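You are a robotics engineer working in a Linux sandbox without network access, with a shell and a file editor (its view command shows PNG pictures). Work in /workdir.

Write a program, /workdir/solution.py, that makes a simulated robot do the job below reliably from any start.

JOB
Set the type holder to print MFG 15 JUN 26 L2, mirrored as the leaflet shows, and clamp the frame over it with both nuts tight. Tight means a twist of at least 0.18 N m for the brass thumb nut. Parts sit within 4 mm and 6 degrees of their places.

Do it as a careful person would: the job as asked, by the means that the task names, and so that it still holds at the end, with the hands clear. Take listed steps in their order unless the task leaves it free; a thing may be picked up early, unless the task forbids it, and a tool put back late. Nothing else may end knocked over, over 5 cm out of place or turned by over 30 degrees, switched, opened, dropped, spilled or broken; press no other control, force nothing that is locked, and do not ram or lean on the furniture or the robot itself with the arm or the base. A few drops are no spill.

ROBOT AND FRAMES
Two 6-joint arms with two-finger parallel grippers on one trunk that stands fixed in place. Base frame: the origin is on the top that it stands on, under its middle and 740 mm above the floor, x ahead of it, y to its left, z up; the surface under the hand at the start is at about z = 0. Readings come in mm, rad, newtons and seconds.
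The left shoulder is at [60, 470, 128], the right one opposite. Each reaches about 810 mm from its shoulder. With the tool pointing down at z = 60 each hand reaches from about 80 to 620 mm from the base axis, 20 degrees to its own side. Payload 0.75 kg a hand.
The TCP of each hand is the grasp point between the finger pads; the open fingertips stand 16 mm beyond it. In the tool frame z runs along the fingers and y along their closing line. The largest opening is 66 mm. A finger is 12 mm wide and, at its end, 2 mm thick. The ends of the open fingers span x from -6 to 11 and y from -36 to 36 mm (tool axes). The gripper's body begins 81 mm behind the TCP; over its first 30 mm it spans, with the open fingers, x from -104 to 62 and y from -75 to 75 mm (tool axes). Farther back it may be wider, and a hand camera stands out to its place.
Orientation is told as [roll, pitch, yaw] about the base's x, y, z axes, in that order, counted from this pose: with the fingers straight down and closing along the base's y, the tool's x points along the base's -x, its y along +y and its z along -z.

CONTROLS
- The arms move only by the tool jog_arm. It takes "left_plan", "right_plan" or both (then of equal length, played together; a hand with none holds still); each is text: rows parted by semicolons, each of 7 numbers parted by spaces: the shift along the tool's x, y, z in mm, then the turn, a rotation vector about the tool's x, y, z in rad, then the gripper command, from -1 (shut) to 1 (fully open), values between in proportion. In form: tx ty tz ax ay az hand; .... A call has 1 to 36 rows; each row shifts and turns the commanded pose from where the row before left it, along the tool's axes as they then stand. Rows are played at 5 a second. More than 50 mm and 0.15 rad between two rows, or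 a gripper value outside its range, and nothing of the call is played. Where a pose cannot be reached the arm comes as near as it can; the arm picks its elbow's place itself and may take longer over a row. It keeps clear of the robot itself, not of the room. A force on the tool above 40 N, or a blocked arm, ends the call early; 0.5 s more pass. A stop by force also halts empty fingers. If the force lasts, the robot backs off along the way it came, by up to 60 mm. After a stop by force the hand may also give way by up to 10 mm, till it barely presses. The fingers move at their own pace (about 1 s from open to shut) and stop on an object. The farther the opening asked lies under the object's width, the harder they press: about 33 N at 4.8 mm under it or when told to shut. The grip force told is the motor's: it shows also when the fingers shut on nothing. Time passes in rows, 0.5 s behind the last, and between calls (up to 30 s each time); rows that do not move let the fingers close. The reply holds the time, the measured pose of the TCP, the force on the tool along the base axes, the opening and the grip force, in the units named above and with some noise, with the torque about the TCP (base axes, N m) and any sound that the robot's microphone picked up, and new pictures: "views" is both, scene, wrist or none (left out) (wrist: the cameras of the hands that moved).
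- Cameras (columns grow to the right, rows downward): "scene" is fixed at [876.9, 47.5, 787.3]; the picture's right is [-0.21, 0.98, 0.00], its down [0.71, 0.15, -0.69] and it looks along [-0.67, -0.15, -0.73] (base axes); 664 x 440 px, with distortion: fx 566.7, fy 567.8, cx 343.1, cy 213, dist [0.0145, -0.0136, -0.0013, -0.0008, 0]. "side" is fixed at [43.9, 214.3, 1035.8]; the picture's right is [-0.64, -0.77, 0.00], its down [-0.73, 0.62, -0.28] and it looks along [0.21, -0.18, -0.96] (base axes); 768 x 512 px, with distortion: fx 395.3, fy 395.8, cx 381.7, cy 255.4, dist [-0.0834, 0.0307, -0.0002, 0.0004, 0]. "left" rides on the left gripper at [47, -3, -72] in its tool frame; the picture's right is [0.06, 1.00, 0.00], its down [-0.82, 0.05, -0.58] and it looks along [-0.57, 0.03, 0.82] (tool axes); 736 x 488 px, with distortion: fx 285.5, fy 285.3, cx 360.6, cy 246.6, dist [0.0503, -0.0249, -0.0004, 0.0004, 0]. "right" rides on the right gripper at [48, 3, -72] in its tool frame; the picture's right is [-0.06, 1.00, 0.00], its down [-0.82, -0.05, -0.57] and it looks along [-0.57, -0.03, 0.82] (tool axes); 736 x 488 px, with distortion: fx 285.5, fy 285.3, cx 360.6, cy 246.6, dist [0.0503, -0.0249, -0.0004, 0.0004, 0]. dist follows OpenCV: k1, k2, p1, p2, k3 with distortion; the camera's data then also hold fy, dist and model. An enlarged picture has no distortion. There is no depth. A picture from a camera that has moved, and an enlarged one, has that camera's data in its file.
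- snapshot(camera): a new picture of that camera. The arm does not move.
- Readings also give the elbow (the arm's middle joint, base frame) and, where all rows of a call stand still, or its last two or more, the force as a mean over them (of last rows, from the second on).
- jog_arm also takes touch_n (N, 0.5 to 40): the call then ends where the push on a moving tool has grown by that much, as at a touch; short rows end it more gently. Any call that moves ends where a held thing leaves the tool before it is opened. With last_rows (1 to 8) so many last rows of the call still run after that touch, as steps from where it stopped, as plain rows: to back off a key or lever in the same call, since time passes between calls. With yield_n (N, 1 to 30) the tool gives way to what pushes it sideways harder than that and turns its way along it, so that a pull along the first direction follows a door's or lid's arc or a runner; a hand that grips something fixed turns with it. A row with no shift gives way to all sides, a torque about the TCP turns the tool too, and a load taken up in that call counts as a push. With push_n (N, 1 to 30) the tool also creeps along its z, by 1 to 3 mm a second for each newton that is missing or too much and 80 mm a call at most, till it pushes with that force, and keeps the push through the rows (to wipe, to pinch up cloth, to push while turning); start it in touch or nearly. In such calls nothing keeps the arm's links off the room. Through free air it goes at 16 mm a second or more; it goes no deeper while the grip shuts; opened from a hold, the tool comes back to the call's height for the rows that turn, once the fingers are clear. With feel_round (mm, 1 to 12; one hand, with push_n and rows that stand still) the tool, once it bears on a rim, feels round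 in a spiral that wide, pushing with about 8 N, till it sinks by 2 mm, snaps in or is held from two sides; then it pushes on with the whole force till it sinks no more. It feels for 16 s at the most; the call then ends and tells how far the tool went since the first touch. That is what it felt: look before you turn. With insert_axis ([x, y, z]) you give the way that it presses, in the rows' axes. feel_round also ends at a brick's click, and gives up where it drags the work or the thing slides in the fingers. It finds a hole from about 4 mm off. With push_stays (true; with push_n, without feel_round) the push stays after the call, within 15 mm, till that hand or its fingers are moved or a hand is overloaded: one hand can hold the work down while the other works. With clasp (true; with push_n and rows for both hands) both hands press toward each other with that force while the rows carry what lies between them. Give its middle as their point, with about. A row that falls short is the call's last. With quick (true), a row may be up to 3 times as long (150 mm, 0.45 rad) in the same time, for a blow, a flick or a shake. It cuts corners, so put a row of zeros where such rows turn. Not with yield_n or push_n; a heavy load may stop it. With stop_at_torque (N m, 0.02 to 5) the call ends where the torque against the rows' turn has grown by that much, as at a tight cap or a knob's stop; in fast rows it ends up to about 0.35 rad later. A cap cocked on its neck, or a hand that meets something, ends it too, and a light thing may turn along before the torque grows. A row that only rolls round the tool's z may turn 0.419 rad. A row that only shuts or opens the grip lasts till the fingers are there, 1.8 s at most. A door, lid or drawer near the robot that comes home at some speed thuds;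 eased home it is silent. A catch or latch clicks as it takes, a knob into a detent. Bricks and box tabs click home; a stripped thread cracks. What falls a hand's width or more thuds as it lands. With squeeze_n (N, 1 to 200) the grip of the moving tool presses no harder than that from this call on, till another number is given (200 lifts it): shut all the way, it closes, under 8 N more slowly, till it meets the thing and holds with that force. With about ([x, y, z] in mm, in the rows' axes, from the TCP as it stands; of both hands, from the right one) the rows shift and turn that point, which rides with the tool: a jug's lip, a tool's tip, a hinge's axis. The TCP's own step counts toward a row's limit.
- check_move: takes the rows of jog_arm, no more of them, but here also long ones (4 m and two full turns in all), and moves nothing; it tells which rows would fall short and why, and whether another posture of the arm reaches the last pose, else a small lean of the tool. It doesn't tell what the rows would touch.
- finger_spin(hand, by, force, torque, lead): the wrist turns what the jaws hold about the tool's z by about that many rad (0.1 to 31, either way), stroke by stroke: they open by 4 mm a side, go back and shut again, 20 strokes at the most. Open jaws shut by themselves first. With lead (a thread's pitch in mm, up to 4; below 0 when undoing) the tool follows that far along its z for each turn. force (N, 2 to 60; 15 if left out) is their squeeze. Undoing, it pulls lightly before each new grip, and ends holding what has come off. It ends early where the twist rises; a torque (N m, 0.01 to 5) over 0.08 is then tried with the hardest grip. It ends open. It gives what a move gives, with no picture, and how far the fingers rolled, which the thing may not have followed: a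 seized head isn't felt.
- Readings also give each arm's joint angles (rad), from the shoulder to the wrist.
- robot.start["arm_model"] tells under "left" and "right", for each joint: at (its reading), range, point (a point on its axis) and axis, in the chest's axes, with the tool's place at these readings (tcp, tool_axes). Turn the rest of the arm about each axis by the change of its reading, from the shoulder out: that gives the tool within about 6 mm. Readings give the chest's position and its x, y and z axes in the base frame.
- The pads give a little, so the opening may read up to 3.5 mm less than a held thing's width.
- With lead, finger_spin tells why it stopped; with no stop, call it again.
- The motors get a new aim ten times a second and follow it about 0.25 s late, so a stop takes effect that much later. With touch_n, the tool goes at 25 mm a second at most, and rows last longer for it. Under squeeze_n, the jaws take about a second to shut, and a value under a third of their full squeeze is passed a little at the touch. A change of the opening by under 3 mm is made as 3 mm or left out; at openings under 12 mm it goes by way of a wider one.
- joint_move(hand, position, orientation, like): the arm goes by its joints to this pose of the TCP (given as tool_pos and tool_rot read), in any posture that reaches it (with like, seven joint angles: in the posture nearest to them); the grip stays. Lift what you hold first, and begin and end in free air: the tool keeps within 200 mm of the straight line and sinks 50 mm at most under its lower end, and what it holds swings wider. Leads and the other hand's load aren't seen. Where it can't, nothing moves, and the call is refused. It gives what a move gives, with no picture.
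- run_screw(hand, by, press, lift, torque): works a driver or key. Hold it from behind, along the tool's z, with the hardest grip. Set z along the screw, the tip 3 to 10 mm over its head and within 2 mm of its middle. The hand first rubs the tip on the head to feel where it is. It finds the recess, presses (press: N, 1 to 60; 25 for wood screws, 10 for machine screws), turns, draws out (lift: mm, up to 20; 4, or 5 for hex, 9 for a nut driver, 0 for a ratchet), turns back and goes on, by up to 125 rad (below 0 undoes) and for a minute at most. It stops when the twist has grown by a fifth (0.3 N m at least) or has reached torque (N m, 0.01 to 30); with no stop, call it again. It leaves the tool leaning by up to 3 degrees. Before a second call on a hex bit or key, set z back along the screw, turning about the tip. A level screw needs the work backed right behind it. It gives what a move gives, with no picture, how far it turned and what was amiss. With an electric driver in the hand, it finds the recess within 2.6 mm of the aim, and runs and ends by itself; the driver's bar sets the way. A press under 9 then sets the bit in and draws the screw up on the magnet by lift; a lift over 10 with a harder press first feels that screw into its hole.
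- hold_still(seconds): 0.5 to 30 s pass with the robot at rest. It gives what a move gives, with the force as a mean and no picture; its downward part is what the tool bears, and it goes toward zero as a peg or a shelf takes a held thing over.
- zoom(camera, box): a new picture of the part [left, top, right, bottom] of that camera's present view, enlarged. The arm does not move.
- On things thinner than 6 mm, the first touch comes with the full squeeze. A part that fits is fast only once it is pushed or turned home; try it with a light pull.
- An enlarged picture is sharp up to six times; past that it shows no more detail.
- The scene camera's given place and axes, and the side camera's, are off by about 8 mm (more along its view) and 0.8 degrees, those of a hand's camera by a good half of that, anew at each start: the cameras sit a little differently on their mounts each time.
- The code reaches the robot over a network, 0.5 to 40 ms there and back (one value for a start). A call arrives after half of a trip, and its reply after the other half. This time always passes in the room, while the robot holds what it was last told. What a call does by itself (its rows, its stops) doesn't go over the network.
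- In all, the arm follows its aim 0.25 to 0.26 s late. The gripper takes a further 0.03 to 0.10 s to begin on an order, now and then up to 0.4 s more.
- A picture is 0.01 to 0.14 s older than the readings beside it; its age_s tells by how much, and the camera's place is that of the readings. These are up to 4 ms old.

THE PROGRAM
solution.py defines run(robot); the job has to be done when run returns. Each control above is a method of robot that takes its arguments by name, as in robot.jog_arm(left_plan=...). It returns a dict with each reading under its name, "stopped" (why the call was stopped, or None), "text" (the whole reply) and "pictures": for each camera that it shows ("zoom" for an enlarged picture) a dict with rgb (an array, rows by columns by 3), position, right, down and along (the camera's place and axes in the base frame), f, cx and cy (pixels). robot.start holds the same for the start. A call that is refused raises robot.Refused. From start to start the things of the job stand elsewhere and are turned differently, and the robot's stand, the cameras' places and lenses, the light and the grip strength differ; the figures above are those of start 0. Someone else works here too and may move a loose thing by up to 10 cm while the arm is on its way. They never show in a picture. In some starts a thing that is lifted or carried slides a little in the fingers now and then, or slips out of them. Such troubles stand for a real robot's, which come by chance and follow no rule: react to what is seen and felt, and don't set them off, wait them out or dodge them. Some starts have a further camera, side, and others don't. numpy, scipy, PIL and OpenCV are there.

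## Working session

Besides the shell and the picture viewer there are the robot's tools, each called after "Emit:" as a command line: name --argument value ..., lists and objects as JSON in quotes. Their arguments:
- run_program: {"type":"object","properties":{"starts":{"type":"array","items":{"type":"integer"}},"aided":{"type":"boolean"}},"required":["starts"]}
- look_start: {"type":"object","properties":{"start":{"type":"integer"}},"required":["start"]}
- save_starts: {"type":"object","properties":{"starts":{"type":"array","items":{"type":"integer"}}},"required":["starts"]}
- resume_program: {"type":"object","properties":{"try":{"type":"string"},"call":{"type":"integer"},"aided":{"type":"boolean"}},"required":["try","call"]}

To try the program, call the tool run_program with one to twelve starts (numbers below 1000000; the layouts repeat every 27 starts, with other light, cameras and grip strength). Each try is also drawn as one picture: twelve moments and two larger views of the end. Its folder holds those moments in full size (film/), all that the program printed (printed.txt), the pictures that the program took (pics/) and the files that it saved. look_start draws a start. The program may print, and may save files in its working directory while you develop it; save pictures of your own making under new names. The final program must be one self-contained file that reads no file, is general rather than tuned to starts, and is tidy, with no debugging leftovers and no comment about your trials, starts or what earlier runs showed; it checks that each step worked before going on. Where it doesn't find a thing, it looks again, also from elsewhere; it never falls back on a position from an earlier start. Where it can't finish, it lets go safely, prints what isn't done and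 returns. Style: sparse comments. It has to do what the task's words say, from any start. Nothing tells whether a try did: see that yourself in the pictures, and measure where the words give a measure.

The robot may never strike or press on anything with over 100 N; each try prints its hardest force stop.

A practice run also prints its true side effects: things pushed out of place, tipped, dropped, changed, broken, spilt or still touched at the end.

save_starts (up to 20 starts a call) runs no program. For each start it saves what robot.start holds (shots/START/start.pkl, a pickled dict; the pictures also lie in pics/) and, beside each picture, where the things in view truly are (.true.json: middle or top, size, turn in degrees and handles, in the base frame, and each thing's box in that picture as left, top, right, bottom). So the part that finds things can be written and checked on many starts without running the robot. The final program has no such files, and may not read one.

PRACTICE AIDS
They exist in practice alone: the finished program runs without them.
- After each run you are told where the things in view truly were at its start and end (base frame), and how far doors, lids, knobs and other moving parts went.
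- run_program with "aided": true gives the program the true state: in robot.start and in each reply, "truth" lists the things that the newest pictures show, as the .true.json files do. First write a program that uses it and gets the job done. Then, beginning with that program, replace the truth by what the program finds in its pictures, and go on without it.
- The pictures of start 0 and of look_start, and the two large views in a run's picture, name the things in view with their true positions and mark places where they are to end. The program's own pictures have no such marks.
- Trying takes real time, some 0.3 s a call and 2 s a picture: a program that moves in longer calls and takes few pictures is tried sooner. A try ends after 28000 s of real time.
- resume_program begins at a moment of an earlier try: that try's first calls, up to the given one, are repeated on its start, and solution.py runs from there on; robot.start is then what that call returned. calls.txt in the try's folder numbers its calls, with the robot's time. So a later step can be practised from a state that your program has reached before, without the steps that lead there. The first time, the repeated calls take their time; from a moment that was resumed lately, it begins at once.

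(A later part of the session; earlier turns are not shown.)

Emit:
run_program --starts '[154,155,156,157,158,159,160,161,162,163,164,165]'

```text
start 154: the program ran to its end; ended at 918 s after 493 calls; force stops 0; side effects: none; picture: runs/087_start154/film.png
truly, at the start (base frame, mm): mfg type middle [290.0, 248.0, 19.0], turned -116.0 degrees; figure one type middle [164.0, 245.0, 19.0], turned -116.0 degrees; figure five type middle [189.0, 168.0, 19.0], turned -116.0 degrees; june type middle [265.0, 325.0, 19.0], turned -116.0 degrees; figure two type middle [214.0, 349.0, 19.0], turned -116.0 degrees; figure six type middle [239.0, 144.0, 19.0], turned -116.0 degrees; letter l type middle [239.0, 273.0, 19.0], turned -116.0 degrees; figure two type middle [265.0, 196.0, 19.0], turned -116.0 degrees; clamp frame middle [327.0, -361.0, 17.0], turned -83.0 degrees; brass thumb nut middle [109.0, 0.0, 6.0], turned -96.0 degrees; brass thumb nut middle [192.0, -229.0, 6.0], turned 132.0 degrees; leaflet middle [496.0, 33.0, 133.0], turned -88.0 degrees; july type middle [214.0, 221.0, 19.0], turned -116.0 degrees; figure three type middle [315.0, 300.0, 19.0], turned -116.0 degrees; type case middle [227.0, 247.0, 6.0], turned -116.0 degrees; figure seven type middle [189.0, 297.0, 19.0], turned -116.0 degrees
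truly, at the end (base frame, mm): mfg type middle [235.0, -111.0, 39.0], turned -90.0 degrees; figure one type middle [235.0, -86.0, 39.0], turned -90.0 degrees; figure five type middle [235.0, -72.0, 39.0], turned -90.0 degrees; june type middle [235.0, -47.0, 39.0], turned -90.0 degrees; figure two type middle [235.0, -22.0, 39.0], turned -90.0 degrees; figure six type middle [235.0, -8.0, 39.0], turned -90.0 degrees; letter l type middle [235.0, 6.0, 39.0], turned -90.0 degrees; figure two type middle [235.0, 20.0, 39.0], turned -90.0 degrees; clamp frame middle [235.0, -50.0, 39.0], turned -90.0 degrees; brass thumb nut middle [235.0, 62.0, 47.0], turned -88.0 degrees; brass thumb nut middle [235.0, -162.0, 47.0], turned -136.0 degrees; figure seven type middle [189.0, 297.0, 19.0], turned -116.0 degrees; figure three type middle [315.0, 300.0, 19.0], turned -116.0 degrees; frame rest middle [327.0, -361.0, 7.0], turned -83.0 degrees; july type middle [214.0, 220.0, 19.0], turned -116.0 degrees; type case middle [227.0, 247.0, 6.0], turned -116.0 degrees

start 155: the program ran to its end; ended at 879 s after 537 calls; force stops 0; side effects: none; picture: runs/087_start155/film.png
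truly, at the start (base frame, mm): mfg type middle [276.0, 292.0, 19.0], turned -63.0 degrees; figure one type middle [202.0, 189.0, 19.0], turned -63.0 degrees; figure five type middle [278.0, 163.0, 19.0], turned -63.0 degrees; june type middle [200.0, 318.0, 19.0], turned -63.0 degrees; figure two type middle [150.0, 293.0, 19.0], turned -63.0 degrees; figure six type middle [328.0, 188.0, 19.0], turned -63.0 degrees; letter l type middle [226.0, 266.0, 19.0], turned -63.0 degrees; figure two type middle [302.0, 240.0, 19.0], turned -63.0 degrees; clamp frame middle [208.0, -388.0, 17.0], turned -76.0 degrees; brass thumb nut middle [182.0, -165.0, 6.0], turned 142.0 degrees; brass thumb nut middle [369.0, -287.0, 6.0], turned 176.0 degrees; july type middle [252.0, 215.0, 19.0], turned -63.0 degrees; exp type middle [229.0, 138.0, 19.0], turned -63.0 degrees; type case middle [239.0, 240.0, 6.0], turned -63.0 degrees; figure seven type middle [176.0, 241.0, 19.0], turned -63.0 degrees; figure three type middle [250.0, 343.0, 19.0], turned -63.0 degrees
truly, at the end (base frame, mm): mfg type middle [235.0, -111.0, 39.0], turned -90.0 degrees; figure one type middle [235.0, -86.0, 39.0], turned -90.0 degrees; figure five type middle [235.0, -72.0, 39.0], turned -90.0 degrees; june type middle [235.0, -47.0, 39.0], turned -90.0 degrees; figure two type middle [235.0, -22.0, 39.0], turned -90.0 degrees; figure six type middle [235.0, -8.0, 39.0], turned -90.0 degrees; letter l type middle [235.0, 6.0, 39.0], turned -90.0 degrees; figure two type middle [235.0, 20.0, 39.0], turned -90.0 degrees; clamp frame middle [235.0, -49.0, 39.0], turned -90.0 degrees; brass thumb nut middle [235.0, 62.0, 47.0], turned -50.0 degrees; brass thumb nut middle [235.0, -162.0, 47.0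], turned -99.0 degrees; figure three type middle [250.0, 343.0, 19.0], turned -63.0 degrees; frame rest middle [209.0, -388.0, 7.0], turned -76.0 degrees; figure seven type middle [176.0, 241.0, 19.0], turned -63.0 degrees; july type middle [252.0, 215.0, 19.0], turned -63.0 degrees; type case middle [239.0, 240.0, 6.0], turned -63.0 degrees

start 156: the program ran to its end; ended at 972 s after 535 calls; force stops 0; side effects: none; picture: runs/087_start156/film.png
truly, at the start (base frame, mm): mfg type middle [213.0, 295.0, 19.0], turned -72.0 degrees; figure one type middle [125.0, 205.0, 19.0], turned -72.0 degrees; figure five type middle [196.0, 167.0, 19.0], turned -72.0 degrees; june type middle [142.0, 333.0, 19.0], turned -72.0 degrees; figure two type middle [89.0, 315.0, 19.0], turned -72.0 degrees; figure six type middle [250.0, 185.0, 19.0], turned -72.0 degrees; letter l type middle [160.0, 278.0, 19.0], turned -72.0 degrees; figure two type middle [231.0, 240.0, 19.0], turned -72.0 degrees; clamp frame middle [326.0, -377.0, 17.0], turned -86.0 degrees; brass thumb nut middle [234.0, -307.0, 6.0], turned 63.0 degrees; brass thumb nut middle [298.0, -219.0, 6.0], turned -106.0 degrees; leaflet middle [434.0, 52.0, 133.0], turned -87.0 degrees; july type middle [178.0, 223.0, 19.0], turned -72.0 degrees; figure three type middle [195.0, 350.0, 19.0], turned -72.0 degrees; type case middle [169.0, 250.0, 6.0], turned -72.0 degrees; exp type middle [143.0, 150.0, 19.0], turned -72.0 degrees
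truly, at the end (base frame, mm): mfg type middle [235.0, -111.0, 39.0], turned -90.0 degrees; figure one type middle [235.0, -86.0, 39.0], turned -90.0 degrees; figure five type middle [235.0, -72.0, 39.0], turned -90.0 degrees; june type middle [235.0, -47.0, 39.0], turned -90.0 degrees; figure two type middle [235.0, 20.0, 39.0], turned -90.0 degrees; figure six type middle [235.0, -8.0, 39.0], turned -90.0 degrees; letter l type middle [235.0, 6.0, 39.0], turned -90.0 degrees; figure two type middle [235.0, -22.0, 39.0], turned -90.0 degrees; clamp frame middle [234.0, -51.0, 39.0], turned -90.0 degrees; brass thumb nut middle [235.0, -162.0, 47.0], turned 141.0 degrees; brass thumb nut middle [235.0, 62.0, 47.0], turned 125.0 degrees; figure three type middle [195.0, 350.0, 19.0], turned -72.0 degrees; frame rest middle [326.0, -377.0, 7.0], turned -86.0 degrees; july type middle [178.0, 223.0, 19.0], turned -72.0 degrees; type case middle [169.0, 250.0, 6.0], turned -72.0 degrees; figure seven type middle [107.0, 260.0, 19.0], turned -72.0 degrees

start 157: the program ran to its end; ended at 994 s after 604 calls; force stops 0; side effects: none; picture: runs/087_start157/film.png
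truly, at the start (base frame, mm): mfg type middle [363.0, 355.0, 19.0], turned -78.0 degrees; figure one type middle [266.0, 275.0, 19.0], turned -78.0 degrees; figure five type middle [332.0, 230.0, 19.0], turned -78.0 degrees; june type middle [297.0, 400.0, 19.0], turned -78.0 degrees; figure two type middle [242.0, 388.0, 19.0], turned -78.0 degrees; figure six type middle [387.0, 241.0, 19.0], turned -78.0 degrees; letter l type middle [309.0, 343.0, 19.0], turned -78.0 degrees; figure two type middle [375.0, 298.0, 19.0], turned -78.0 degrees; clamp frame middle [314.0, -342.0, 17.0], turned -117.0 degrees; brass thumb nut middle [107.0, -340.0, 6.0], turned 69.0 degrees; brass thumb nut middle [341.0, -84.0, 6.0], turned 177.0 degrees; frame rest middle [314.0, -342.0, 7.0], turned -117.0 degrees; sealed box carton middle [600.0, -440.0, 65.0], turned -86.0 degrees; july type middle [321.0, 287.0, 19.0], turned -78.0 degrees; exp type middle [278.0, 218.0, 19.0], turned -78.0 degrees; figure seven type middle [254.0, 332.0, 19.0], turned -78.0 degrees
truly, at the end (base frame, mm): mfg type middle [285.0, -61.0, 39.0], turned -90.0 degrees; figure one type middle [285.0, -36.0, 39.0], turned -90.0 degrees; figure five type middle [285.0, -22.0, 39.0], turned -90.0 degrees; june type middle [285.0, 3.0, 39.0], turned -90.0 degrees; figure two type middle [285.0, 28.0, 39.0], turned -90.0 degrees; figure six type middle [285.0, 42.0, 39.0], turned -90.0 degrees; letter l type middle [285.0, 56.0, 39.0], turned -90.0 degrees; figure two type middle [285.0, 70.0, 39.0], turned -90.0 degrees; clamp frame middle [285.0, -1.0, 39.0], turned -90.0 degrees; brass thumb nut middle [285.0, -112.0, 47.0], turned 157.0 degrees; brass thumb nut middle [285.0, 112.0, 47.0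], turned 165.0 degrees; figure seven type middle [254.0, 332.0, 19.0], turned -78.0 degrees; july type middle [321.0, 287.0, 19.0], turned -78.0 degrees; frame rest middle [314.0, -342.0, 7.0], turned -117.0 degrees; type case middle [315.0, 315.0, 6.0], turned -78.0 degrees; exp type middle [278.0, 218.0, 19.0], turned -78.0 degrees

start 158: the program ran to its end; ended at 1005 s after 537 calls; force stops 0; side effects: none; picture: runs/087_start158/film.png
truly, at the start (base frame, mm): mfg type middle [293.0, 303.0, 19.0], turned -78.0 degrees; figure one type middle [195.0, 223.0, 19.0], turned -78.0 degrees; figure five type middle [261.0, 178.0, 19.0], turned -78.0 degrees; june type middle [226.0, 348.0, 19.0], turned -78.0 degrees; figure two type middle [171.0, 337.0, 19.0], turned -78.0 degrees; figure six type middle [316.0, 189.0, 19.0], turned -78.0 degrees; letter l type middle [238.0, 291.0, 19.0], turned -78.0 degrees; figure two type middle [304.0, 246.0, 19.0], turned -78.0 degrees; clamp frame middle [311.0, -355.0, 17.0], turned -73.0 degrees; brass thumb nut middle [203.0, -210.0, 6.0], turned 92.0 degrees; brass thumb nut middle [315.0, -159.0, 6.0], turned 62.0 degrees; leaflet middle [538.0, -67.0, 133.0], turned -92.0 degrees; figure three type middle [281.0, 360.0, 19.0], turned -78.0 degrees; july type middle [250.0, 235.0, 19.0], turned -78.0 degrees; type case middle [244.0, 263.0, 6.0], turned -78.0 degrees; figure seven type middle [183.0, 280.0, 19.0], turned -78.0 degrees
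truly, at the end (base frame, mm): mfg type middle [235.0, -111.0, 39.0], turned -90.0 degrees; figure one type middle [235.0, -86.0, 39.0], turned -90.0 degrees; figure five type middle [235.0, -72.0, 39.0], turned -90.0 degrees; june type middle [235.0, -47.0, 39.0], turned -90.0 degrees; figure two type middle [235.0, -22.0, 39.0], turned -90.0 degrees; figure six type middle [235.0, -8.0, 39.0], turned -90.0 degrees; letter l type middle [235.0, 6.0, 39.0], turned -90.0 degrees; figure two type middle [235.0, 20.0, 39.0], turned -90.0 degrees; clamp frame middle [235.0, -51.0, 39.0], turned -90.0 degrees; brass thumb nut middle [235.0, -162.0, 47.0], turned 16.0 degrees; brass thumb nut middle [235.0, 62.0, 47.0], turned 29.0 degrees; figure three type middle [281.0, 360.0, 19.0], turned -78.0 degrees; figure seven type middle [183.0, 280.0, 19.0], turned -78.0 degrees; july type middle [250.0, 235.0, 19.0], turned -78.0 degrees; frame rest middle [312.0, -355.0, 7.0], turned -73.0 degrees; type case middle [244.0, 263.0, 6.0], turned -78.0 degrees

start 159: the program ran to its end; ended at 1511 s after 1190 calls; force stops 0; side effects: none; picture: runs/087_start159/film.png
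truly, at the start (base frame, mm): mfg type middle [317.0, 324.0, 19.0], turned -107.0 degrees; figure one type middle [193.0, 300.0, 19.0], turned -107.0 degrees; figure five type middle [230.0, 228.0, 19.0], turned -107.0 degrees; june type middle [280.0, 395.0, 19.0], turned -107.0 degrees; figure two type middle [227.0, 411.0, 19.0], turned -107.0 degrees; figure six type middle [284.0, 212.0, 19.0], turned -107.0 degrees; letter l type middle [264.0, 340.0, 19.0], turned -107.0 degrees; figure two type middle [301.0, 268.0, 19.0], turned -107.0 degrees; clamp frame middle [334.0, -294.0, 17.0], turned -112.0 degrees; brass thumb nut middle [359.0, -83.0, 6.0], turned -86.0 degrees; brass thumb nut middle [447.0, -207.0, 6.0], turned 63.0 degrees; figure three type middle [334.0, 379.0, 19.0], turned -107.0 degrees; july type middle [247.0, 284.0, 19.0], turned -107.0 degrees; type case middle [255.0, 312.0, 6.0], turned -107.0 degrees; figure seven type middle [210.0, 356.0, 19.0], turned -107.0 degrees; leaflet middle [577.0, 51.0, 133.0], turned -88.0 degrees
truly, at the end (base frame, mm): mfg type middle [285.0, -60.0, 39.0], turned -90.0 degrees; figure one type middle [285.0, -32.0, 39.0], turned -90.0 degrees; figure five type middle [285.0, -18.0, 39.0], turned -90.0 degrees; june type middle [285.0, 7.0, 39.0], turned -90.0 degrees; figure two type middle [285.0, 32.0, 39.0], turned -90.0 degrees; figure six type middle [285.0, 46.0, 39.0], turned -90.0 degrees; letter l type middle [285.0, 60.0, 39.0], turned -90.0 degrees; figure two type middle [298.0, 280.0, 19.0], turned -110.0 degrees; clamp frame middle [334.0, -294.0, 17.0], turned -112.0 degrees; brass thumb nut middle [359.0, -83.0, 6.0], turned -86.0 degrees; brass thumb nut middle [447.0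, -207.0, 6.0], turned 63.0 degrees; figure seven type middle [210.0, 355.0, 19.0], turned -107.0 degrees; july type middle [247.0, 283.0, 19.0], turned -107.0 degrees; type case middle [256.0, 311.0, 6.0], turned -107.0 degrees; figure three type middle [334.0, 379.0, 19.0], turned -107.0 degrees; exp type middle [177.0, 244.0, 19.0], turned -107.0 degrees
360  2 didn't go into the slot
464  2 didn't go into the slot
569  2 didn't go into the slot
672  2 didn't go into the slot
774  2 didn't go into the slot
878  2 didn't go into the slot
980  2 didn't go into the slot
1083  2 didn't go into the slot
1185  2 didn't go into the slot
1285  2 didn't go into the slot
1388  2 didn't go into the slot
1490  2 didn't go into the slot
Stopped: 2 didn't go into the slot. Not done: setting 2, laying the frame, tightening the right nut, tightening the left nut.

start 160: the program ran to its end; ended at 993 s after 550 calls; force stops 0; side effects: none; picture: runs/087_start160/film.png
truly, at the start (base frame, mm): mfg type middle [296.0, 250.0, 19.0], turned -113.0 degrees; figure one type middle [171.0, 242.0, 19.0], turned -113.0 degrees; figure five type middle [199.0, 166.0, 19.0], turned -113.0 degrees; june type middle [268.0, 326.0, 19.0], turned -113.0 degrees; figure two type middle [217.0, 348.0, 19.0], turned -113.0 degrees; figure six type middle [250.0, 144.0, 19.0], turned -113.0 degrees; letter l type middle [245.0, 273.0, 19.0], turned -113.0 degrees; figure two type middle [273.0, 197.0, 19.0], turned -113.0 degrees; clamp frame middle [306.0, -399.0, 17.0], turned -113.0 degrees; brass thumb nut middle [96.0, -137.0, 6.0], turned 29.0 degrees; brass thumb nut middle [330.0, -149.0, 6.0], turned 108.0 degrees; leaflet middle [508.0, -111.0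, 133.0], turned -87.0 degrees; figure three type middle [319.0, 304.0, 19.0], turned -113.0 degrees; july type middle [222.0, 219.0, 19.0], turned -113.0 degrees; type case middle [233.0, 246.0, 6.0], turned -113.0 degrees; figure seven type middle [194.0, 295.0, 19.0], turned -113.0 degrees
truly, at the end (base frame, mm): mfg type middle [235.0, -111.0, 39.0], turned -90.0 degrees; figure one type middle [235.0, -86.0, 39.0], turned -90.0 degrees; figure five type middle [235.0, -72.0, 39.0], turned -90.0 degrees; june type middle [235.0, -47.0, 39.0], turned -90.0 degrees; figure two type middle [235.0, -22.0, 39.0], turned -90.0 degrees; figure six type middle [235.0, -8.0, 39.0], turned -90.0 degrees; letter l type middle [235.0, 6.0, 39.0], turned -90.0 degrees; figure two type middle [235.0, 21.0, 39.0], turned -90.0 degrees; clamp frame middle [235.0, -51.0, 39.0], turned -90.0 degrees; brass thumb nut middle [235.0, 62.0, 47.0], turned 124.0 degrees; brass thumb nut middle [235.0, -162.0, 47.0], turned -81.0 degrees; figure seven type middle [194.0, 295.0, 19.0], turned -113.0 degrees; figure three type middle [319.0, 304.0, 19.0], turned -113.0 degrees; frame rest middle [305.0, -399.0, 7.0], turned -113.0 degrees; july type middle [222.0, 219.0, 19.0], turned -113.0 degrees; type case middle [233.0, 246.0, 6.0], turned -113.0 degrees
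24  MFG wasn't seen clearly

start 161: the program ran to its end; ended at 962 s after 518 calls; force stops 0; side effects: none; picture: runs/087_start161/film.png
truly, at the start (base frame, mm): mfg type middle [263.0, 264.0, 19.0], turned -91.0 degrees; figure one type middle [149.0, 209.0, 19.0], turned -91.0 degrees; figure five type middle [204.0, 149.0, 19.0], turned -91.0 degrees; june type middle [208.0, 323.0, 19.0], turned -91.0 degrees; figure two type middle [152.0, 325.0, 19.0], turned -91.0 degrees; figure six type middle [260.0, 148.0, 19.0], turned -91.0 degrees; letter l type middle [207.0, 265.0, 19.0], turned -91.0 degrees; figure two type middle [261.0, 206.0, 19.0], turned -91.0 degrees; clamp frame middle [303.0, -351.0, 17.0], turned -107.0 degrees; brass thumb nut middle [82.0, -243.0, 6.0], turned 131.0 degrees; brass thumb nut middle [448.0, -322.0, 6.0], turned -6.0 degrees; july type middle [205.0, 207.0, 19.0], turned -91.0 degrees; type case middle [206.0, 236.0, 6.0], turned -91.0 degrees; figure three type middle [264.0, 322.0, 19.0], turned -91.0 degrees; exp type middle [148.0, 151.0, 19.0], turned -91.0 degrees; figure seven type middle [151.0, 267.0, 19.0], turned -91.0 degrees
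truly, at the end (base frame, mm): mfg type middle [235.0, -111.0, 39.0], turned -90.0 degrees; figure one type middle [235.0, -86.0, 39.0], turned -90.0 degrees; figure five type middle [235.0, -72.0, 39.0], turned -90.0 degrees; june type middle [235.0, -47.0, 39.0], turned -90.0 degrees; figure two type middle [235.0, 20.0, 39.0], turned -90.0 degrees; figure six type middle [235.0, -8.0, 39.0], turned -90.0 degrees; letter l type middle [235.0, 6.0, 39.0], turned -90.0 degrees; figure two type middle [235.0, -22.0, 39.0], turned -90.0 degrees; clamp frame middle [235.0, -51.0, 39.0], turned -90.0 degrees; brass thumb nut middle [235.0, 62.0, 47.0], turned -147.0 degrees; brass thumb nut middle [235.0, -162.0, 47.0], turned 103.0 degrees; figure three type middle [264.0, 322.0, 19.0], turned -91.0 degrees; frame rest middle [304.0, -351.0, 7.0], turned -107.0 degrees; figure seven type middle [151.0, 267.0, 19.0], turned -91.0 degrees; july type middle [205.0, 207.0, 19.0], turned -91.0 degrees; type case middle [206.0, 236.0, 6.0], turned -91.0 degrees

start 162: the program ran to its end; ended at 985 s after 560 calls; force stops 0; side effects: none; picture: runs/087_start162/film.png
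truly, at the start (base frame, mm): mfg type middle [237.0, 238.0, 19.0], turned -81.0 degrees; figure one type middle [135.0, 163.0, 19.0], turned -81.0 degrees; figure five type middle [200.0, 114.0, 19.0], turned -81.0 degrees; june type middle [173.0, 286.0, 19.0], turned -81.0 degrees; figure two type middle [117.0, 278.0, 19.0], turned -81.0 degrees; figure six type middle [255.0, 123.0, 19.0], turned -81.0 degrees; letter l type middle [182.0, 229.0, 19.0], turned -81.0 degrees; figure two type middle [246.0, 180.0, 19.0], turned -81.0 degrees; clamp frame middle [365.0, -339.0, 17.0], turned -101.0 degrees; brass thumb nut middle [167.0, -305.0, 6.0], turned 48.0 degrees; brass thumb nut middle [260.0, -358.0, 6.0], turned 91.0 degrees; leaflet middle [524.0, 52.0, 133.0], turned -105.0 degrees; july type middle [191.0, 172.0, 19.0], turned -81.0 degrees; figure three type middle [228.0, 295.0, 19.0], turned -81.0 degrees; type case middle [186.0, 200.0, 6.0], turned -81.0 degrees; frame rest middle [365.0, -339.0, 7.0], turned -101.0 degrees
truly, at the end (base frame, mm): mfg type middle [285.0, -111.0, 39.0], turned -90.0 degrees; figure one type middle [285.0, -86.0, 39.0], turned -90.0 degrees; figure five type middle [285.0, -72.0, 39.0], turned -90.0 degrees; june type middle [285.0, -47.0, 39.0], turned -90.0 degrees; figure two type middle [285.0, 20.0, 39.0], turned -90.0 degrees; figure six type middle [285.0, -8.0, 39.0], turned -90.0 degrees; letter l type middle [285.0, 6.0, 39.0], turned -90.0 degrees; figure two type middle [285.0, -22.0, 39.0], turned -90.0 degrees; clamp frame middle [285.0, -50.0, 39.0], turned -90.0 degrees; brass thumb nut middle [285.0, 62.0, 47.0], turned 117.0 degrees; brass thumb nut middle [285.0, -162.0, 47.0], turned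 175.0 degrees; figure three type middle [228.0, 295.0, 19.0], turned -81.0 degrees; frame rest middle [366.0, -340.0, 7.0], turned -101.0 degrees; figure seven type middle [126.0, 220.0, 19.0], turned -81.0 degrees; type case middle [186.0, 200.0, 6.0], turned -81.0 degrees; july type middle [191.0, 172.0, 19.0], turned -81.0 degrees
3  the right camera doesn't show its fingers
4  the right camera doesn't show its fingers
6  the right camera doesn't show its fingers
7  the right camera doesn't show its fingers
8  the right camera doesn't show its fingers
10  the right camera doesn't show its fingers
11  the right camera doesn't show its fingers
12  the right camera doesn't show its fingers
13  the right camera doesn't show its fingers
318  the frame has slid in the fingers
663  the nut wasn't seen clearly

start 163: the program ran to its end; ended at 926 s after 519 calls; force stops 0; side effects: none; picture: runs/087_start163/film.png
truly, at the start (base frame, mm): mfg type middle [209.0, 279.0, 19.0], turned -73.0 degrees; figure one type middle [119.0, 191.0, 19.0], turned -73.0 degrees; figure five type middle [190.0, 152.0, 19.0], turned -73.0 degrees; june type middle [138.0, 318.0, 19.0], turned -73.0 degrees; figure two type middle [85.0, 301.0, 19.0], turned -73.0 degrees; figure six type middle [243.0, 168.0, 19.0], turned -73.0 degrees; letter l type middle [155.0, 263.0, 19.0], turned -73.0 degrees; figure two type middle [226.0, 224.0, 19.0], turned -73.0 degrees; clamp frame middle [256.0, -345.0, 17.0], turned -90.0 degrees; brass thumb nut middle [144.0, -135.0, 6.0], turned 90.0 degrees; brass thumb nut middle [34.0, -262.0, 6.0], turned -89.0 degrees; leaflet middle [454.0, 57.0, 133.0], turned -85.0 degrees; figure three type middle [192.0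, 335.0, 19.0], turned -73.0 degrees; exp type middle [136.0, 135.0, 19.0], turned -73.0 degrees; july type middle [172.0, 207.0, 19.0], turned -73.0 degrees; type case middle [164.0, 235.0, 6.0], turned -73.0 degrees
truly, at the end (base frame, mm): mfg type middle [235.0, -111.0, 39.0], turned -90.0 degrees; figure one type middle [235.0, -86.0, 39.0], turned -90.0 degrees; figure five type middle [235.0, -72.0, 39.0], turned -90.0 degrees; june type middle [235.0, -47.0, 39.0], turned -90.0 degrees; figure two type middle [235.0, 20.0, 39.0], turned -90.0 degrees; figure six type middle [235.0, -8.0, 39.0], turned -90.0 degrees; letter l type middle [235.0, 6.0, 39.0], turned -90.0 degrees; figure two type middle [235.0, -22.0, 39.0], turned -90.0 degrees; clamp frame middle [235.0, -49.0, 39.0], turned -90.0 degrees; brass thumb nut middle [235.0, 62.0, 47.0], turned 130.0 degrees; brass thumb nut middle [235.0, -162.0, 47.0], turned 7.0 degrees; figure three type middle [192.0, 335.0, 19.0], turned -73.0 degrees; frame rest middle [256.0, -345.0, 7.0], turned -90.0 degrees; july type middle [172.0, 207.0, 19.0], turned -73.0 degrees; type case middle [164.0, 235.0, 6.0], turned -73.0 degrees; figure seven type middle [102.0, 246.0, 19.0], turned -73.0 degrees

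start 164: the program ran to its end; ended at 907 s after 496 calls; force stops 0; side effects: none; picture: runs/087_start164/film.png
truly, at the start (base frame, mm): mfg type middle [318.0, 301.0, 19.0], turned -104.0 degrees; figure one type middle [195.0, 273.0, 19.0], turned -104.0 degrees; figure five type middle [234.0, 203.0, 19.0], turned -104.0 degrees; june type middle [278.0, 372.0, 19.0], turned -104.0 degrees; figure two type middle [224.0, 386.0, 19.0], turned -104.0 degrees; figure six type middle [289.0, 189.0, 19.0], turned -104.0 degrees; letter l type middle [263.0, 315.0, 19.0], turned -104.0 degrees; figure two type middle [303.0, 245.0, 19.0], turned -104.0 degrees; clamp frame middle [251.0, -351.0, 17.0], turned -74.0 degrees; brass thumb nut middle [150.0, 26.0, 6.0], turned -95.0 degrees; brass thumb nut middle [345.0, -379.0, 6.0], turned 29.0 degrees; leaflet middle [480.0, -97.0, 133.0], turned -84.0 degrees; july type middle [249.0, 259.0, 19.0], turned -104.0 degrees; figure three type middle [332.0, 358.0, 19.0], turned -104.0 degrees; type case middle [256.0, 287.0, 6.0], turned -104.0 degrees; figure seven type middle [209.0, 329.0, 19.0], turned -104.0 degrees
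truly, at the end (base frame, mm): mfg type middle [235.0, -111.0, 39.0], turned -90.0 degrees; figure one type middle [235.0, -86.0, 39.0], turned -90.0 degrees; figure five type middle [235.0, -72.0, 39.0], turned -90.0 degrees; june type middle [235.0, -47.0, 39.0], turned -90.0 degrees; figure two type middle [235.0, -22.0, 39.0], turned -90.0 degrees; figure six type middle [235.0, -8.0, 39.0], turned -90.0 degrees; letter l type middle [235.0, 6.0, 39.0], turned -90.0 degrees; figure two type middle [235.0, 20.0, 39.0], turned -90.0 degrees; clamp frame middle [235.0, -51.0, 39.0], turned -90.0 degrees; brass thumb nut middle [235.0, 62.0, 47.0], turned -91.0 degrees; brass thumb nut middle [235.0, -162.0, 47.0], turned 112.0 degrees; figure seven type middle [209.0, 329.0, 19.0], turned -104.0 degrees; july type middle [249.0, 259.0, 19.0], turned -104.0 degrees; frame rest middle [252.0, -351.0, 7.0], turned -74.0 degrees; type case middle [256.0, 287.0, 6.0], turned -104.0 degrees; figure three type middle [332.0, 358.0, 19.0], turned -104.0 degrees

start 165: the program ran to its end; ended at 973 s after 537 calls; force stops 0; side effects: none; picture: runs/087_start165/film.png
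truly, at the start (base frame, mm): mfg type middle [346.0, 297.0, 19.0], turned -97.0 degrees; figure one type middle [228.0, 253.0, 19.0], turned -97.0 degrees; figure five type middle [276.0, 188.0, 19.0], turned -97.0 degrees; june type middle [297.0, 361.0, 19.0], turned -97.0 degrees; figure two type middle [242.0, 368.0, 19.0], turned -97.0 degrees; figure six type middle [332.0, 181.0, 19.0], turned -97.0 degrees; letter l type middle [290.0, 303.0, 19.0], turned -97.0 degrees; figure two type middle [339.0, 239.0, 19.0], turned -97.0 degrees; clamp frame middle [311.0, -349.0, 17.0], turned -59.0 degrees; brass thumb nut middle [339.0, -58.0, 6.0], turned 25.0 degrees; brass thumb nut middle [341.0, -112.0, 6.0], turned 76.0 degrees; figure three type middle [353.0, 354.0, 19.0], turned -97.0 degrees; figure seven type middle [235.0, 310.0, 19.0], turned -97.0 degrees; leaflet middle [552.0, 34.0, 133.0], turned -92.0 degrees; type case middle [287.0, 275.0, 6.0], turned -97.0 degrees; july type middle [283.0, 246.0, 19.0], turned -97.0 degrees
truly, at the end (base frame, mm): mfg type middle [285.0, -61.0, 39.0], turned -90.0 degrees; figure one type middle [285.0, -36.0, 39.0], turned -90.0 degrees; figure five type middle [285.0, -22.0, 39.0], turned -90.0 degrees; june type middle [285.0, 3.0, 39.0], turned -90.0 degrees; figure two type middle [285.0, 28.0, 39.0], turned -90.0 degrees; figure six type middle [285.0, 42.0, 39.0], turned -90.0 degrees; letter l type middle [285.0, 56.0, 39.0], turned -90.0 degrees; figure two type middle [285.0, 71.0, 39.0], turned -90.0 degrees; clamp frame middle [284.0, -1.0, 39.0], turned -90.0 degrees; brass thumb nut middle [285.0, 112.0, 47.0], turned 0.0 degrees; brass thumb nut middle [285.0, -112.0, 47.0], turned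 78.0 degrees; figure seven type middle [235.0, 310.0, 19.0], turned -97.0 degrees; july type middle [283.0, 246.0, 19.0], turned -97.0 degrees; type case middle [287.0, 275.0, 6.0], turned -97.0 degrees; frame rest middle [311.0, -349.0, 7.0], turned -59.0 degrees; figure three type middle [353.0, 354.0, 19.0], turned -97.0 degrees
```

```bash
cd /workdir && cat src/60_sorts.py && head -c 5000 runs/087_start159/log.txt
```

```text
class Compositor:
    """Sets the line with the left hand."""

    OPEN, CARRY = 36.0, 100.0
    VIEWS = [(170, 250), (300, 250), (110, 300), (230, 350), (350, 140), (150, 110), (370, 340), (100, 190)]

    def __init__(self, bench):
        self.bench, self.arm = bench, bench.left
        self.known = []
        self.case_yaw = -np.pi / 2

    def survey(self, x, y):
        arm, zooms = self.arm, []
        picture = self.bench.overview(arm, x, y, 220)
        for middle, _ in red_marks(picture, CASE_FLOOR + SORT_HEIGHT):
            spot = np.r_[middle, CASE_FLOOR + SORT_HEIGHT]
            if len(zooms) < 6 and not any(zoom.shows(zoom.pixels(spot + block(-24, 24, -24, 24, 0, 0))).all() for zoom in zooms):
                zooms.append(self.bench.look_past_holder(arm, spot, 170))
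                for sort in find_sorts(zooms[-1]):
                    self.remember(*sort)
        yaws = [yaw_of(T) for name, T, _ in self.known if name != "1"]
        if yaws:
            self.case_yaw = min(yaws, key=lambda yaw: abs(wrap(np.array(yaws) - yaw)).sum())
        return picture

    def standing(self, name):
        seen = [sort for sort in self.known if sort[0] == name]
        return self.facing(name, max(seen, key=lambda sort: sort[2])[1]) if seen else None

    def locate(self, name):
        """Where a sort of that name stands. It looks from more and more places, and at last for one that has fallen."""
        least, spots = 2 * (self.standing(name) is None), []
        for count, view in enumerate(self.VIEWS):
            if count >= least and self.standing(name) is not None:
                break
            picture = self.survey(*view)
            picture.free = picture.without(*(carry(T, sort_corners(seen)) for seen, T, _ in self.known))
            spots += patches(picture, pale(picture), 20)
        if self.standing(name) is None:
            spots = [spot for spot in spots if all(norm((spot - T[:3, 3])[:2]) > 14 for _, T, _ in self.known)]
            ground = Righter(self.bench, self.arm).rescue(sort_lies(name), spots)
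            if ground is not None:
                self.survey(*ground[:2, 3])
        if self.standing(name) is None:
            raise Trouble(f"{name} wasn't found standing")
        return self.standing(name)

    def remember(self, name, T, likeness):
        if not any(norm((T - other)[:2, 3]) < 15 and before > likeness for _, other, before in self.known):
            self.forget(T)
            self.known.append((name, T, likeness))

    def forget(self, T):
        self.known = [sort for sort in self.known if norm((T - sort[1])[:2, 3]) > 15]

    def facing(self, name, T):
        """The 1 looks the same turned round, so it is taken to stand like the others."""
        turned = name == "1" and abs(wrap(yaw_of(T) - self.case_yaw)) > np.pi / 2
        return T @ flat(0, 0, 0, np.pi * turned)

    @staticmethod
    def hold(name, tilt):
        """The hand's pose in a sort's frame."""
        return pointing((-2.5 if len(name) == 1 else 0, 0, 17), 0, tilt) @ pose(-FINGERTIP)

    def free_end(self):
        name, u = self.bench.row[-1] if self.bench.row else (None, SLOT_END)
        return u - (sort_width(name) / 2 if name else 0)

    def measure(self, name, guess, spread, span=60):
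        picture = self.arm.look(carry(guess, (0, 0, 20)), span)
        return Fit(picture, sort_edges(name), guess, spread, (0, 0, 24)).search(3)

    def pick(self, name, rough, hold):
        arm = self.arm
        arm.opening = self.OPEN
        self.bench.travel(arm, shifted(rough @ hold, Z * 60), self.CARRY, within=6)
        picture = arm.look(carry(rough, (0, 0, 25)), 130)
        near = [self.facing(name, T) for seen, T, _ in find_sorts(picture, rough[2, 3] + np.array([0, -10, 10])) if seen == name]
        self.forget(rough)
        T = min(near, key=lambda T: norm((T - rough)[:2, 3]), default=None)
        if T is None or abs(wrap(yaw_of(T) - yaw_of(rough))) > 0.4:
            raise Trouble(f"{name} isn't where it was")
        fit = Fit(picture, sort_edges(name), T, [3, 3, 5, 0.04, 0.04, 0.06], (0, 0, SORT_HEIGHT)).search(3)
        if fit.score > 0.55:
            T = pose(fit.pose[:3, 3], rot(Z * yaw_of(fit.pose)))
        arm.settle(shifted(T @ hold, Z * 22), 2.5, 2)
        fit = self.measure(name, T, [3, 3, 3, 0.025, 0.025, 0.06])
        if fit.score < 0.55:
            raise Trouble(f"{name} wasn't seen clearly")
        T = arm.level_by(fit.pose, (0, 0, 24))
        self.bench.take(arm, T @ hold, T)
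        arm.held[:3, :3] = hold[:3, :3].T
        self.check_held(name, hold)

    def check_held(self, name, hold):
        arm = self.arm
        if not 12.5 < arm.width < 19:
            raise Trouble(f"{name} isn't in the fingers")
        picture = arm.look(carry(arm.load, (0, 0, 19)), 64)
        if arm.measure_load(picture, sort_edges(name), [2, 1, 2, 0.015, 0.08, 0.015], (0, 0, 24)) < 0.45:
            raise Trouble(f"{name} isn't seen in the fingers")
        slide = carry(inv(arm.held), FINGERTIP) - carry(hold, FINGERTIP)
        if abs(slide).max() > 6 or norm(rotvec(arm.held @ hold)) > 0.16:
            raise Trouble(f"{name} has slid in the fingers")

    def insert(self, name, hold, side):
        """Dips one edge of the foot into the slot, brings it to the wall and rights it on the way down."""
        arm, bench = self.arm, self.bench
        half = sort_width(name) / 2
        home = self.free_end() - half
        last = home - half + SLOT_END < 8
        u = home - (4 if last else 5.5)

        def at(u, inside, depth, roll=0.15):
            edge = bench.in_holder(u, side * (SLOT_SIDE - inside), -depth)
            return edge @ pose(turn=rot(-X * side * roll)) @ pose((0, -side * FOOT_SIDE, 0)) @ inv(arm.held)

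        def edge():
            return carry(inv(bench.holder) @ arm.load, (0, side * FOOT_SIDE, 0)) * (1, 1, -1)

        bench.travel(arm, at(u, 3.5, -34), self.CARRY, 8, step=25)
        self.check_held(name, hold)
        bench.sight_holder(arm, 5, carry(arm.load, sort_corners(name)))
        arm.settle(at(u, 3.5, -23), 1.8, 3, step=12)
        arm.settle(at(u, 3.5, -7), 1.8, 2, step=8)
        bench.sight_holder(arm, 1, carry(arm.load, sort_corners(name)))
        arm.settle(at(u, 3.5, -4), 1.5, 3, step=5)
        if last:
            u = home + 0.3
            arm.move(at(u + 1.5, 3.5, -4), at(u, 3.5, -3), step=2)
        for depth in (3.5, 6, 8):
            arm.move(at(u, 3.5, depth), step=2.5)
            if edge()[2] > 1.8:
                break
        arm.move(at(u, -4, depth), at(u, -4, depth + 3, 0.08), at(u, -2, 10, 0), at(u, 0.45, 14, 0), step=2.5)
        if edge()[2] < SLOT_DEPTH - 2:
            arm.move(at(u, 0.45, 15, 0), at(u - 1, -2, 16, 0), at(u, 2.5, 16, 0), at(u, 0.45, 15, 0), step=2)
        if edge()[2] < SLOT_DEPTH - 2:
            arm.move(at(u, 0.45, -25, 0), step=8)
            return False
        arm.move(at(u, 0.45, 11.5, 0), at(home + 3, 0.45, 11.5, 0), step=2.5)
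        u = edge()[0]
        arm.move(at(u, 0.45, 12.5, 0), step=2)
        arm.grip(28)
        arm.rise(45)
        bench.row.append((name, u))
        return True

    def setting_hold(self, name, T):
        """A hold with which the sort can both be taken and be set, if there is one."""
        home = self.bench.in_holder(self.free_end() - sort_width(name) / 2 + 4, 0, -SLOT_DEPTH)
        for bend in (1.1, 0.88):
            for tilt in (0.2, 0.3, 0.1, 0.4, 0.0, 0.5):
                hold = self.hold(name, tilt)
                if self.arm.reaches(home @ hold, bend=bend) and self.bench.can_take(self.arm, T @ hold, self.CARRY):
                    return hold
        return None

    def restage(self, name, T):
        """Stands a sort that is awkward to take on a bare spot, turned as it will be set."""
        arm, bench = self.arm, self.bench
        holds = [flat(0, 0, 0, turn) @ self.hold(name, tilt)
                 for turn in (0, np.pi) for tilt in (0, -0.15, 0.15, -0.3, 0.3, -0.45, 0.45)]
        spots = np.vstack([bench.bare_spots(bench.overview(arm, x, 230), 42) for x in (130, 330)])
        spots = spots[np.argsort(np.linalg.norm(spots - (220, 200), axis=1))][:120:3]
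        for hold in holds:
            if bench.can_take(arm, T @ hold, self.CARRY):
                for spot in spots:
                    stage = flat(*spot, 0, yaw_of(bench.holder))
                    if (bench.clearance(stage @ hold, self.OPEN, 400) > 15 and bench.can_take(arm, stage @ hold, self.CARRY)
                            and self.setting_hold(name, stage) is not None):
                        self.pick(name, T, hold)
                        return bench.put_down(arm, stage @ inv(arm.held), self.CARRY)
        raise Trouble(f"{name} is out of reach")

    def set_sort(self, name):
        self.arm.opening = self.OPEN
        T = self.locate(name)
        hold = self.setting_hold(name, T)
        if hold is None:
            T = self.restage(name, T)
            hold = self.setting_hold(name, T)
        self.pick(name, T, hold)
        if not any(self.insert(name, hold, side) for side in (1, -1, 1)):
            raise Trouble(f"{name} didn't go into the slot")

    def check_set(self, name):
        """Looks whether the newest sort stands in the slot, and where."""
        arm, bench = self.arm, self.bench
        bench.sight_holder(arm, 2)
        fit = self.measure(name, bench.in_holder(bench.row[-1][1], 0, -SLOT_DEPTH), [2, 0.5, 1, 0.02, 0.02, 0.02])
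        bench.row.pop()
        if fit.score < 0.35:
            raise Trouble(f"{name} isn't seen in the slot")
        bench.row.append((name, (inv(bench.holder) @ fit.pose)[0, 3]))

    def step(self, index):
        if len(self.bench.row) == index:
            self.set_sort(LINE[index])
        self.check_set(LINE[index])
## prepare 
4 r travel<park at[ 246.9 -343.3  238. ] miss[-3.1 -3.3 -2. ][ 1.1  0.2 -0.5] F[3.6 3.8 3.6] w66.0 g0 
6 l travel<park at[251.4 330.2 240.7] miss[1.4 0.2 0.7][ 0.2 -0.6  0.3] F[ 5.5 -2.3  4.8] w66.0 g0 
   fit7 find_bar<find_holder s0.98 n159 d[-2.4  8.4  6.6][ 0.2  0.3 -0.4] e[3.  2.  5.1] 
   fit8 find_bar<find_holder s0.42 n74 d[4.8 1.3 1.4][-0.  -0.3  5.8] e[1.2 3.1 5.1] 
   fit9 find_bar<find_holder s0.29 n53 d[-23.2  -1.5  -1. ][-0.  -0.1  1.3] e[1.9 3.5 5.9] 
   fit10 find_bar<find_holder s0.42 n55 d[ 6.6 -5.6 -2.7][0.  0.  1.2] e[5.2 0.6 6. ] 
10 l travel<locate_holder at[288.7  46.4 191.4] miss[ 0.3  0.  -8.6][ 1.4  0.4 -0.6] F[-6.5 13.3 -5.3] w66.0 g0 
   fit11 find_bar<find_holder s0.93 n359 d[0.1 3.6 1.3][-0.4  0.  -2.1] e[0.3 0.1 0.3] 
   fit12 find_bar<find_holder s0.71 n269 d[25.3  5.4  1.3][-0.5 -0.1 -2.2] e[0.4 0.1 0.5] 
   fit13 find_bar<find_holder s0.68 n263 d[-21.1   4.3   0.8][-0.5  0.3  2.4] e[0.3 0.1 0.4] 
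## step 0
13 l travel<overview at[168.8 247.5 222.1] miss[-1.2 -2.5  2.1][-0.6 -0.3  0.5] F[ 4.1 -4.   3.8] w36.0 g0 
16 l travel<overview at[299.7 253.4 222.3] miss[-0.3  3.4  2.3][-0.1  0.1 -0.2] F[-6.1  3.8 -3.7] w36.0 g0 
22 l travel<pick at[321.9 324.4  98.3] miss[ 0.8 -1.5  0.9][-0.5 -0.1  0.2] F[ 1.1 -1.1  4.3] w36.0 g0 
   fit63 pick<set_sort s0.98 n316 d[ 0.5  0.  -1.2][1.  0.9 2.6] e[0.1 0.  0.2] H:[-326.1   30.2  -33.2] [  1.1   0.7 -17.1]
24 l settle<pick at[317.6 328.2  59.2] miss[-1.3  1.4  1. ][-0.1 -0.  -0. ] F[ 1.5 -1.5  4.5] w36.0 g0 
   fit64 pick<set_sort s0.71 n335 d[ 1.5 -1.  -0.1][ 0.8  0.9 -0.1] e[0.1 0.  0.1] H:[-325.2   29.3  -33.3] [  0.9   0.7 -17.2]
25 l settle<take at[321.  325.5  44.7] miss[ 3.5 -0.1 -0.4][ 0.1 -0.3 -0.2] F[ 1.8 -0.1  2.3] w36.0 g0 
26 l settle<take at[318.5 325.1  44.4] miss[ 1.  -0.5 -0.7][-0.   0.1  0.3] F[ 6.8 -1.1 -1.7] w36.0 g0 
27 l settle<take at[316.6 325.7  37.3] miss[-0.9  0.1  1.2][-0.1 -0.1  0.1] F[ 1.2 -0.4  3.8] w36.0 g0 
28 l settle<take at[316.5 326.6  35.2] miss[-1.   1.  -0.9][ 0.3  0.3 -0.3] F[-6.9  2.3 -0.1] w36.0 g0 
29 l settle<take at[318.4 324.5  36.2] miss[ 0.9 -1.1  0.1][-0.3 -0.2  0.1] F[ 0.4  0.7 -3.9] w36.0 g0 
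30 l take<pick at[318.7 323.3  37.3] miss[ 1.2 -2.3  1.2][-0.6 -0.3  0.2] F[ 1.9 -1.2 -0.2] w15.8 g32 
32 l take<pick at[317.3 325.   49.6] miss[-0.2 -0.6 -0.5][-0.1  0.  -0.2] F[-0.7  0.1 -4.3] w15.8 g32 
   fit65 fit<measure_load s0.60 n284 d[-0.4  0.1 -1.3][-0.3  0.6  0.2] e[0.1 0.  0.1] H:[-325.9   28.1  -21.3] [ -0.1   0.5 -17.2]
   held [ 1.3 -0.1  1.4] [ 0.2  0.6 -0.3]
37 l travel<insert at[292.  -53.1  92.8] miss[  4.    3.  -13.3][1.5 0.2 0.1] F[-7.9 15.  -2.1] w15.8 g32 
38 l settle<travel at[287.4 -55.8 101.8] miss[-0.6  0.3 -4.3][0.8 0.2 0.2] F[ 0.8  0.4 -5.4] w15.8 g32 
   fit72 fit<measure_load s0.65 n311 d[ 0.   0.1 -0. ][ 0.1 -0.  -0.1] e[0.1 0.  0.1] H:[54.8 -4.5 31.4] [-8.7  0.7  0.2]
   held [ 1.3 -0.2  1.4] [ 0.1  0.5 -0.1]
   fit79 sight_holder<insert s0.93 n170 d[-0.2 -0.8  0. ][-0.1 -0.5 -0.1] e[1.4 0.2 0.3] 
39 l settle<insert at[287.6 -59.9 101.5] miss[-0.3 -3.8  6.4][-1.  -0.4  0. ] F[  7.2 -16.1   0.5] w15.8 g32 
40 l settle<insert at[288.7 -55.1  95.5] miss[0.8 1.  0.4][-0.2 -0.  -0.2] F[-0.4 -0.2  1.7] w15.8 g32 
42 l settle<insert at[289.9 -55.7  79. ] miss[ 2.   0.4 -0.1][-0.   0.1  0.4] F[ 0.8 -2.1  3.3] w15.8 g32 
42 l settle<insert at[287.8 -55.3  75.4] miss[-0.1  0.8 -3.7][0.4 0.3 0. ] F[-1.9  4.5  0.9] w15.8 g32 
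   fit80 sight_holder<insert s0.93 n162 d[ 0.  -0.4  0.1][ 0.  -0.1 -0.1] e[0.6 0.1 0.2] 
45 l insert<<genexpr> at[287.8 -56.7  69.6] miss[-0.2 -0.6  1. ][0.3 0.2 0. ] F[ 1.6 -1.3  2.7] w15.8 g32 
50 l insert<<genexpr> at[286.5 -55.4  58.5] miss[0.8 0.7 1.7][ 0.1 -0.3 -0.2] F[  8.3 -13.8  -0.2] w15.8 g32 
52 l insert<<genexpr> at[286.5 -62.   58.6] miss[ 0.9  2.6 -0.7][ 0.1 -0.3 -0. ] F[-5.4 12.8 -0.4] w15.8 g32 
54 l insert<<genexpr> at[286.2 -61.3  58.7] miss[0.5 0.6 0.4][ 0.1 -0.1 -0.1] F[  6.5 -14.9  -1.3] w15.8 g32 
55 l insert<<genexpr> at[285.4 -60.3  57.4] miss[-0.3  1.6 -0.9][-0.  -0.1 -0.1] F[  5.5 -14.7  -0.6] w27.9 g0 
56 l rise<insert at[286.5 -60.1 101.3] miss[ 1.1  0.2 -1.1][ 0.3 -0.   0.3] F[-0.7  1.5 -4.6] w27.9 g0 
   fit81 sight_holder<check_set s0.87 n167 d[-0.2  0.4  0.6][0.1 0.2 0. ] e[0.8 0.2 0.2] 
   fit82 check_set<step s0.73 n347 d[-0.8 -0.3 -0.2][ 0.4 -0.  -0. ] e[0.1 0.  0.1] H:[ 60.9  -0.1 -12.2] [ 0.4 -0.  -0. ]
## step 1
61 l travel<pick at[198.8 299.4 100.8] miss[ 1.5 -2.7  3.3][-1.3 -0.8 -0.1] F[ 0.7 -2.3  4.2] w35.6 g0 
   fit92 pick<set_sort s0.97 n123 d[-4.4  0.2  8.9][ 0.2  0.2 -2.3] e[0.3 0.1 0.6] H:[-301.2  -93.3  -33.1] [  0.2   0.2 -16.9]
62 l settle<pick at[196.7 303.1  59.3] miss[ 1.3 -0.3  0.9][-0.3  0.2  0.1] F[ 0.7 -2.   2.8] w35.6 g0 
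   fit93 pick<set_sort s0.91 n266 d[ 1.2 -0.  -0.2][ 0.2  0.2 -0.1] e[0.1 0.  0.1] H:[-300.1  -93.6  -33.3] [  0.2   0.1 -17. ]
64 l settle<take at[196.3 301.5  43.9] miss[ 1.3 -0.8 -1.2][-0.1 -0.2 -0. ] F[2.9 0.2 3.1] w35.6 g0 
65 l settle<take at[193.5 302.9  44.5
```

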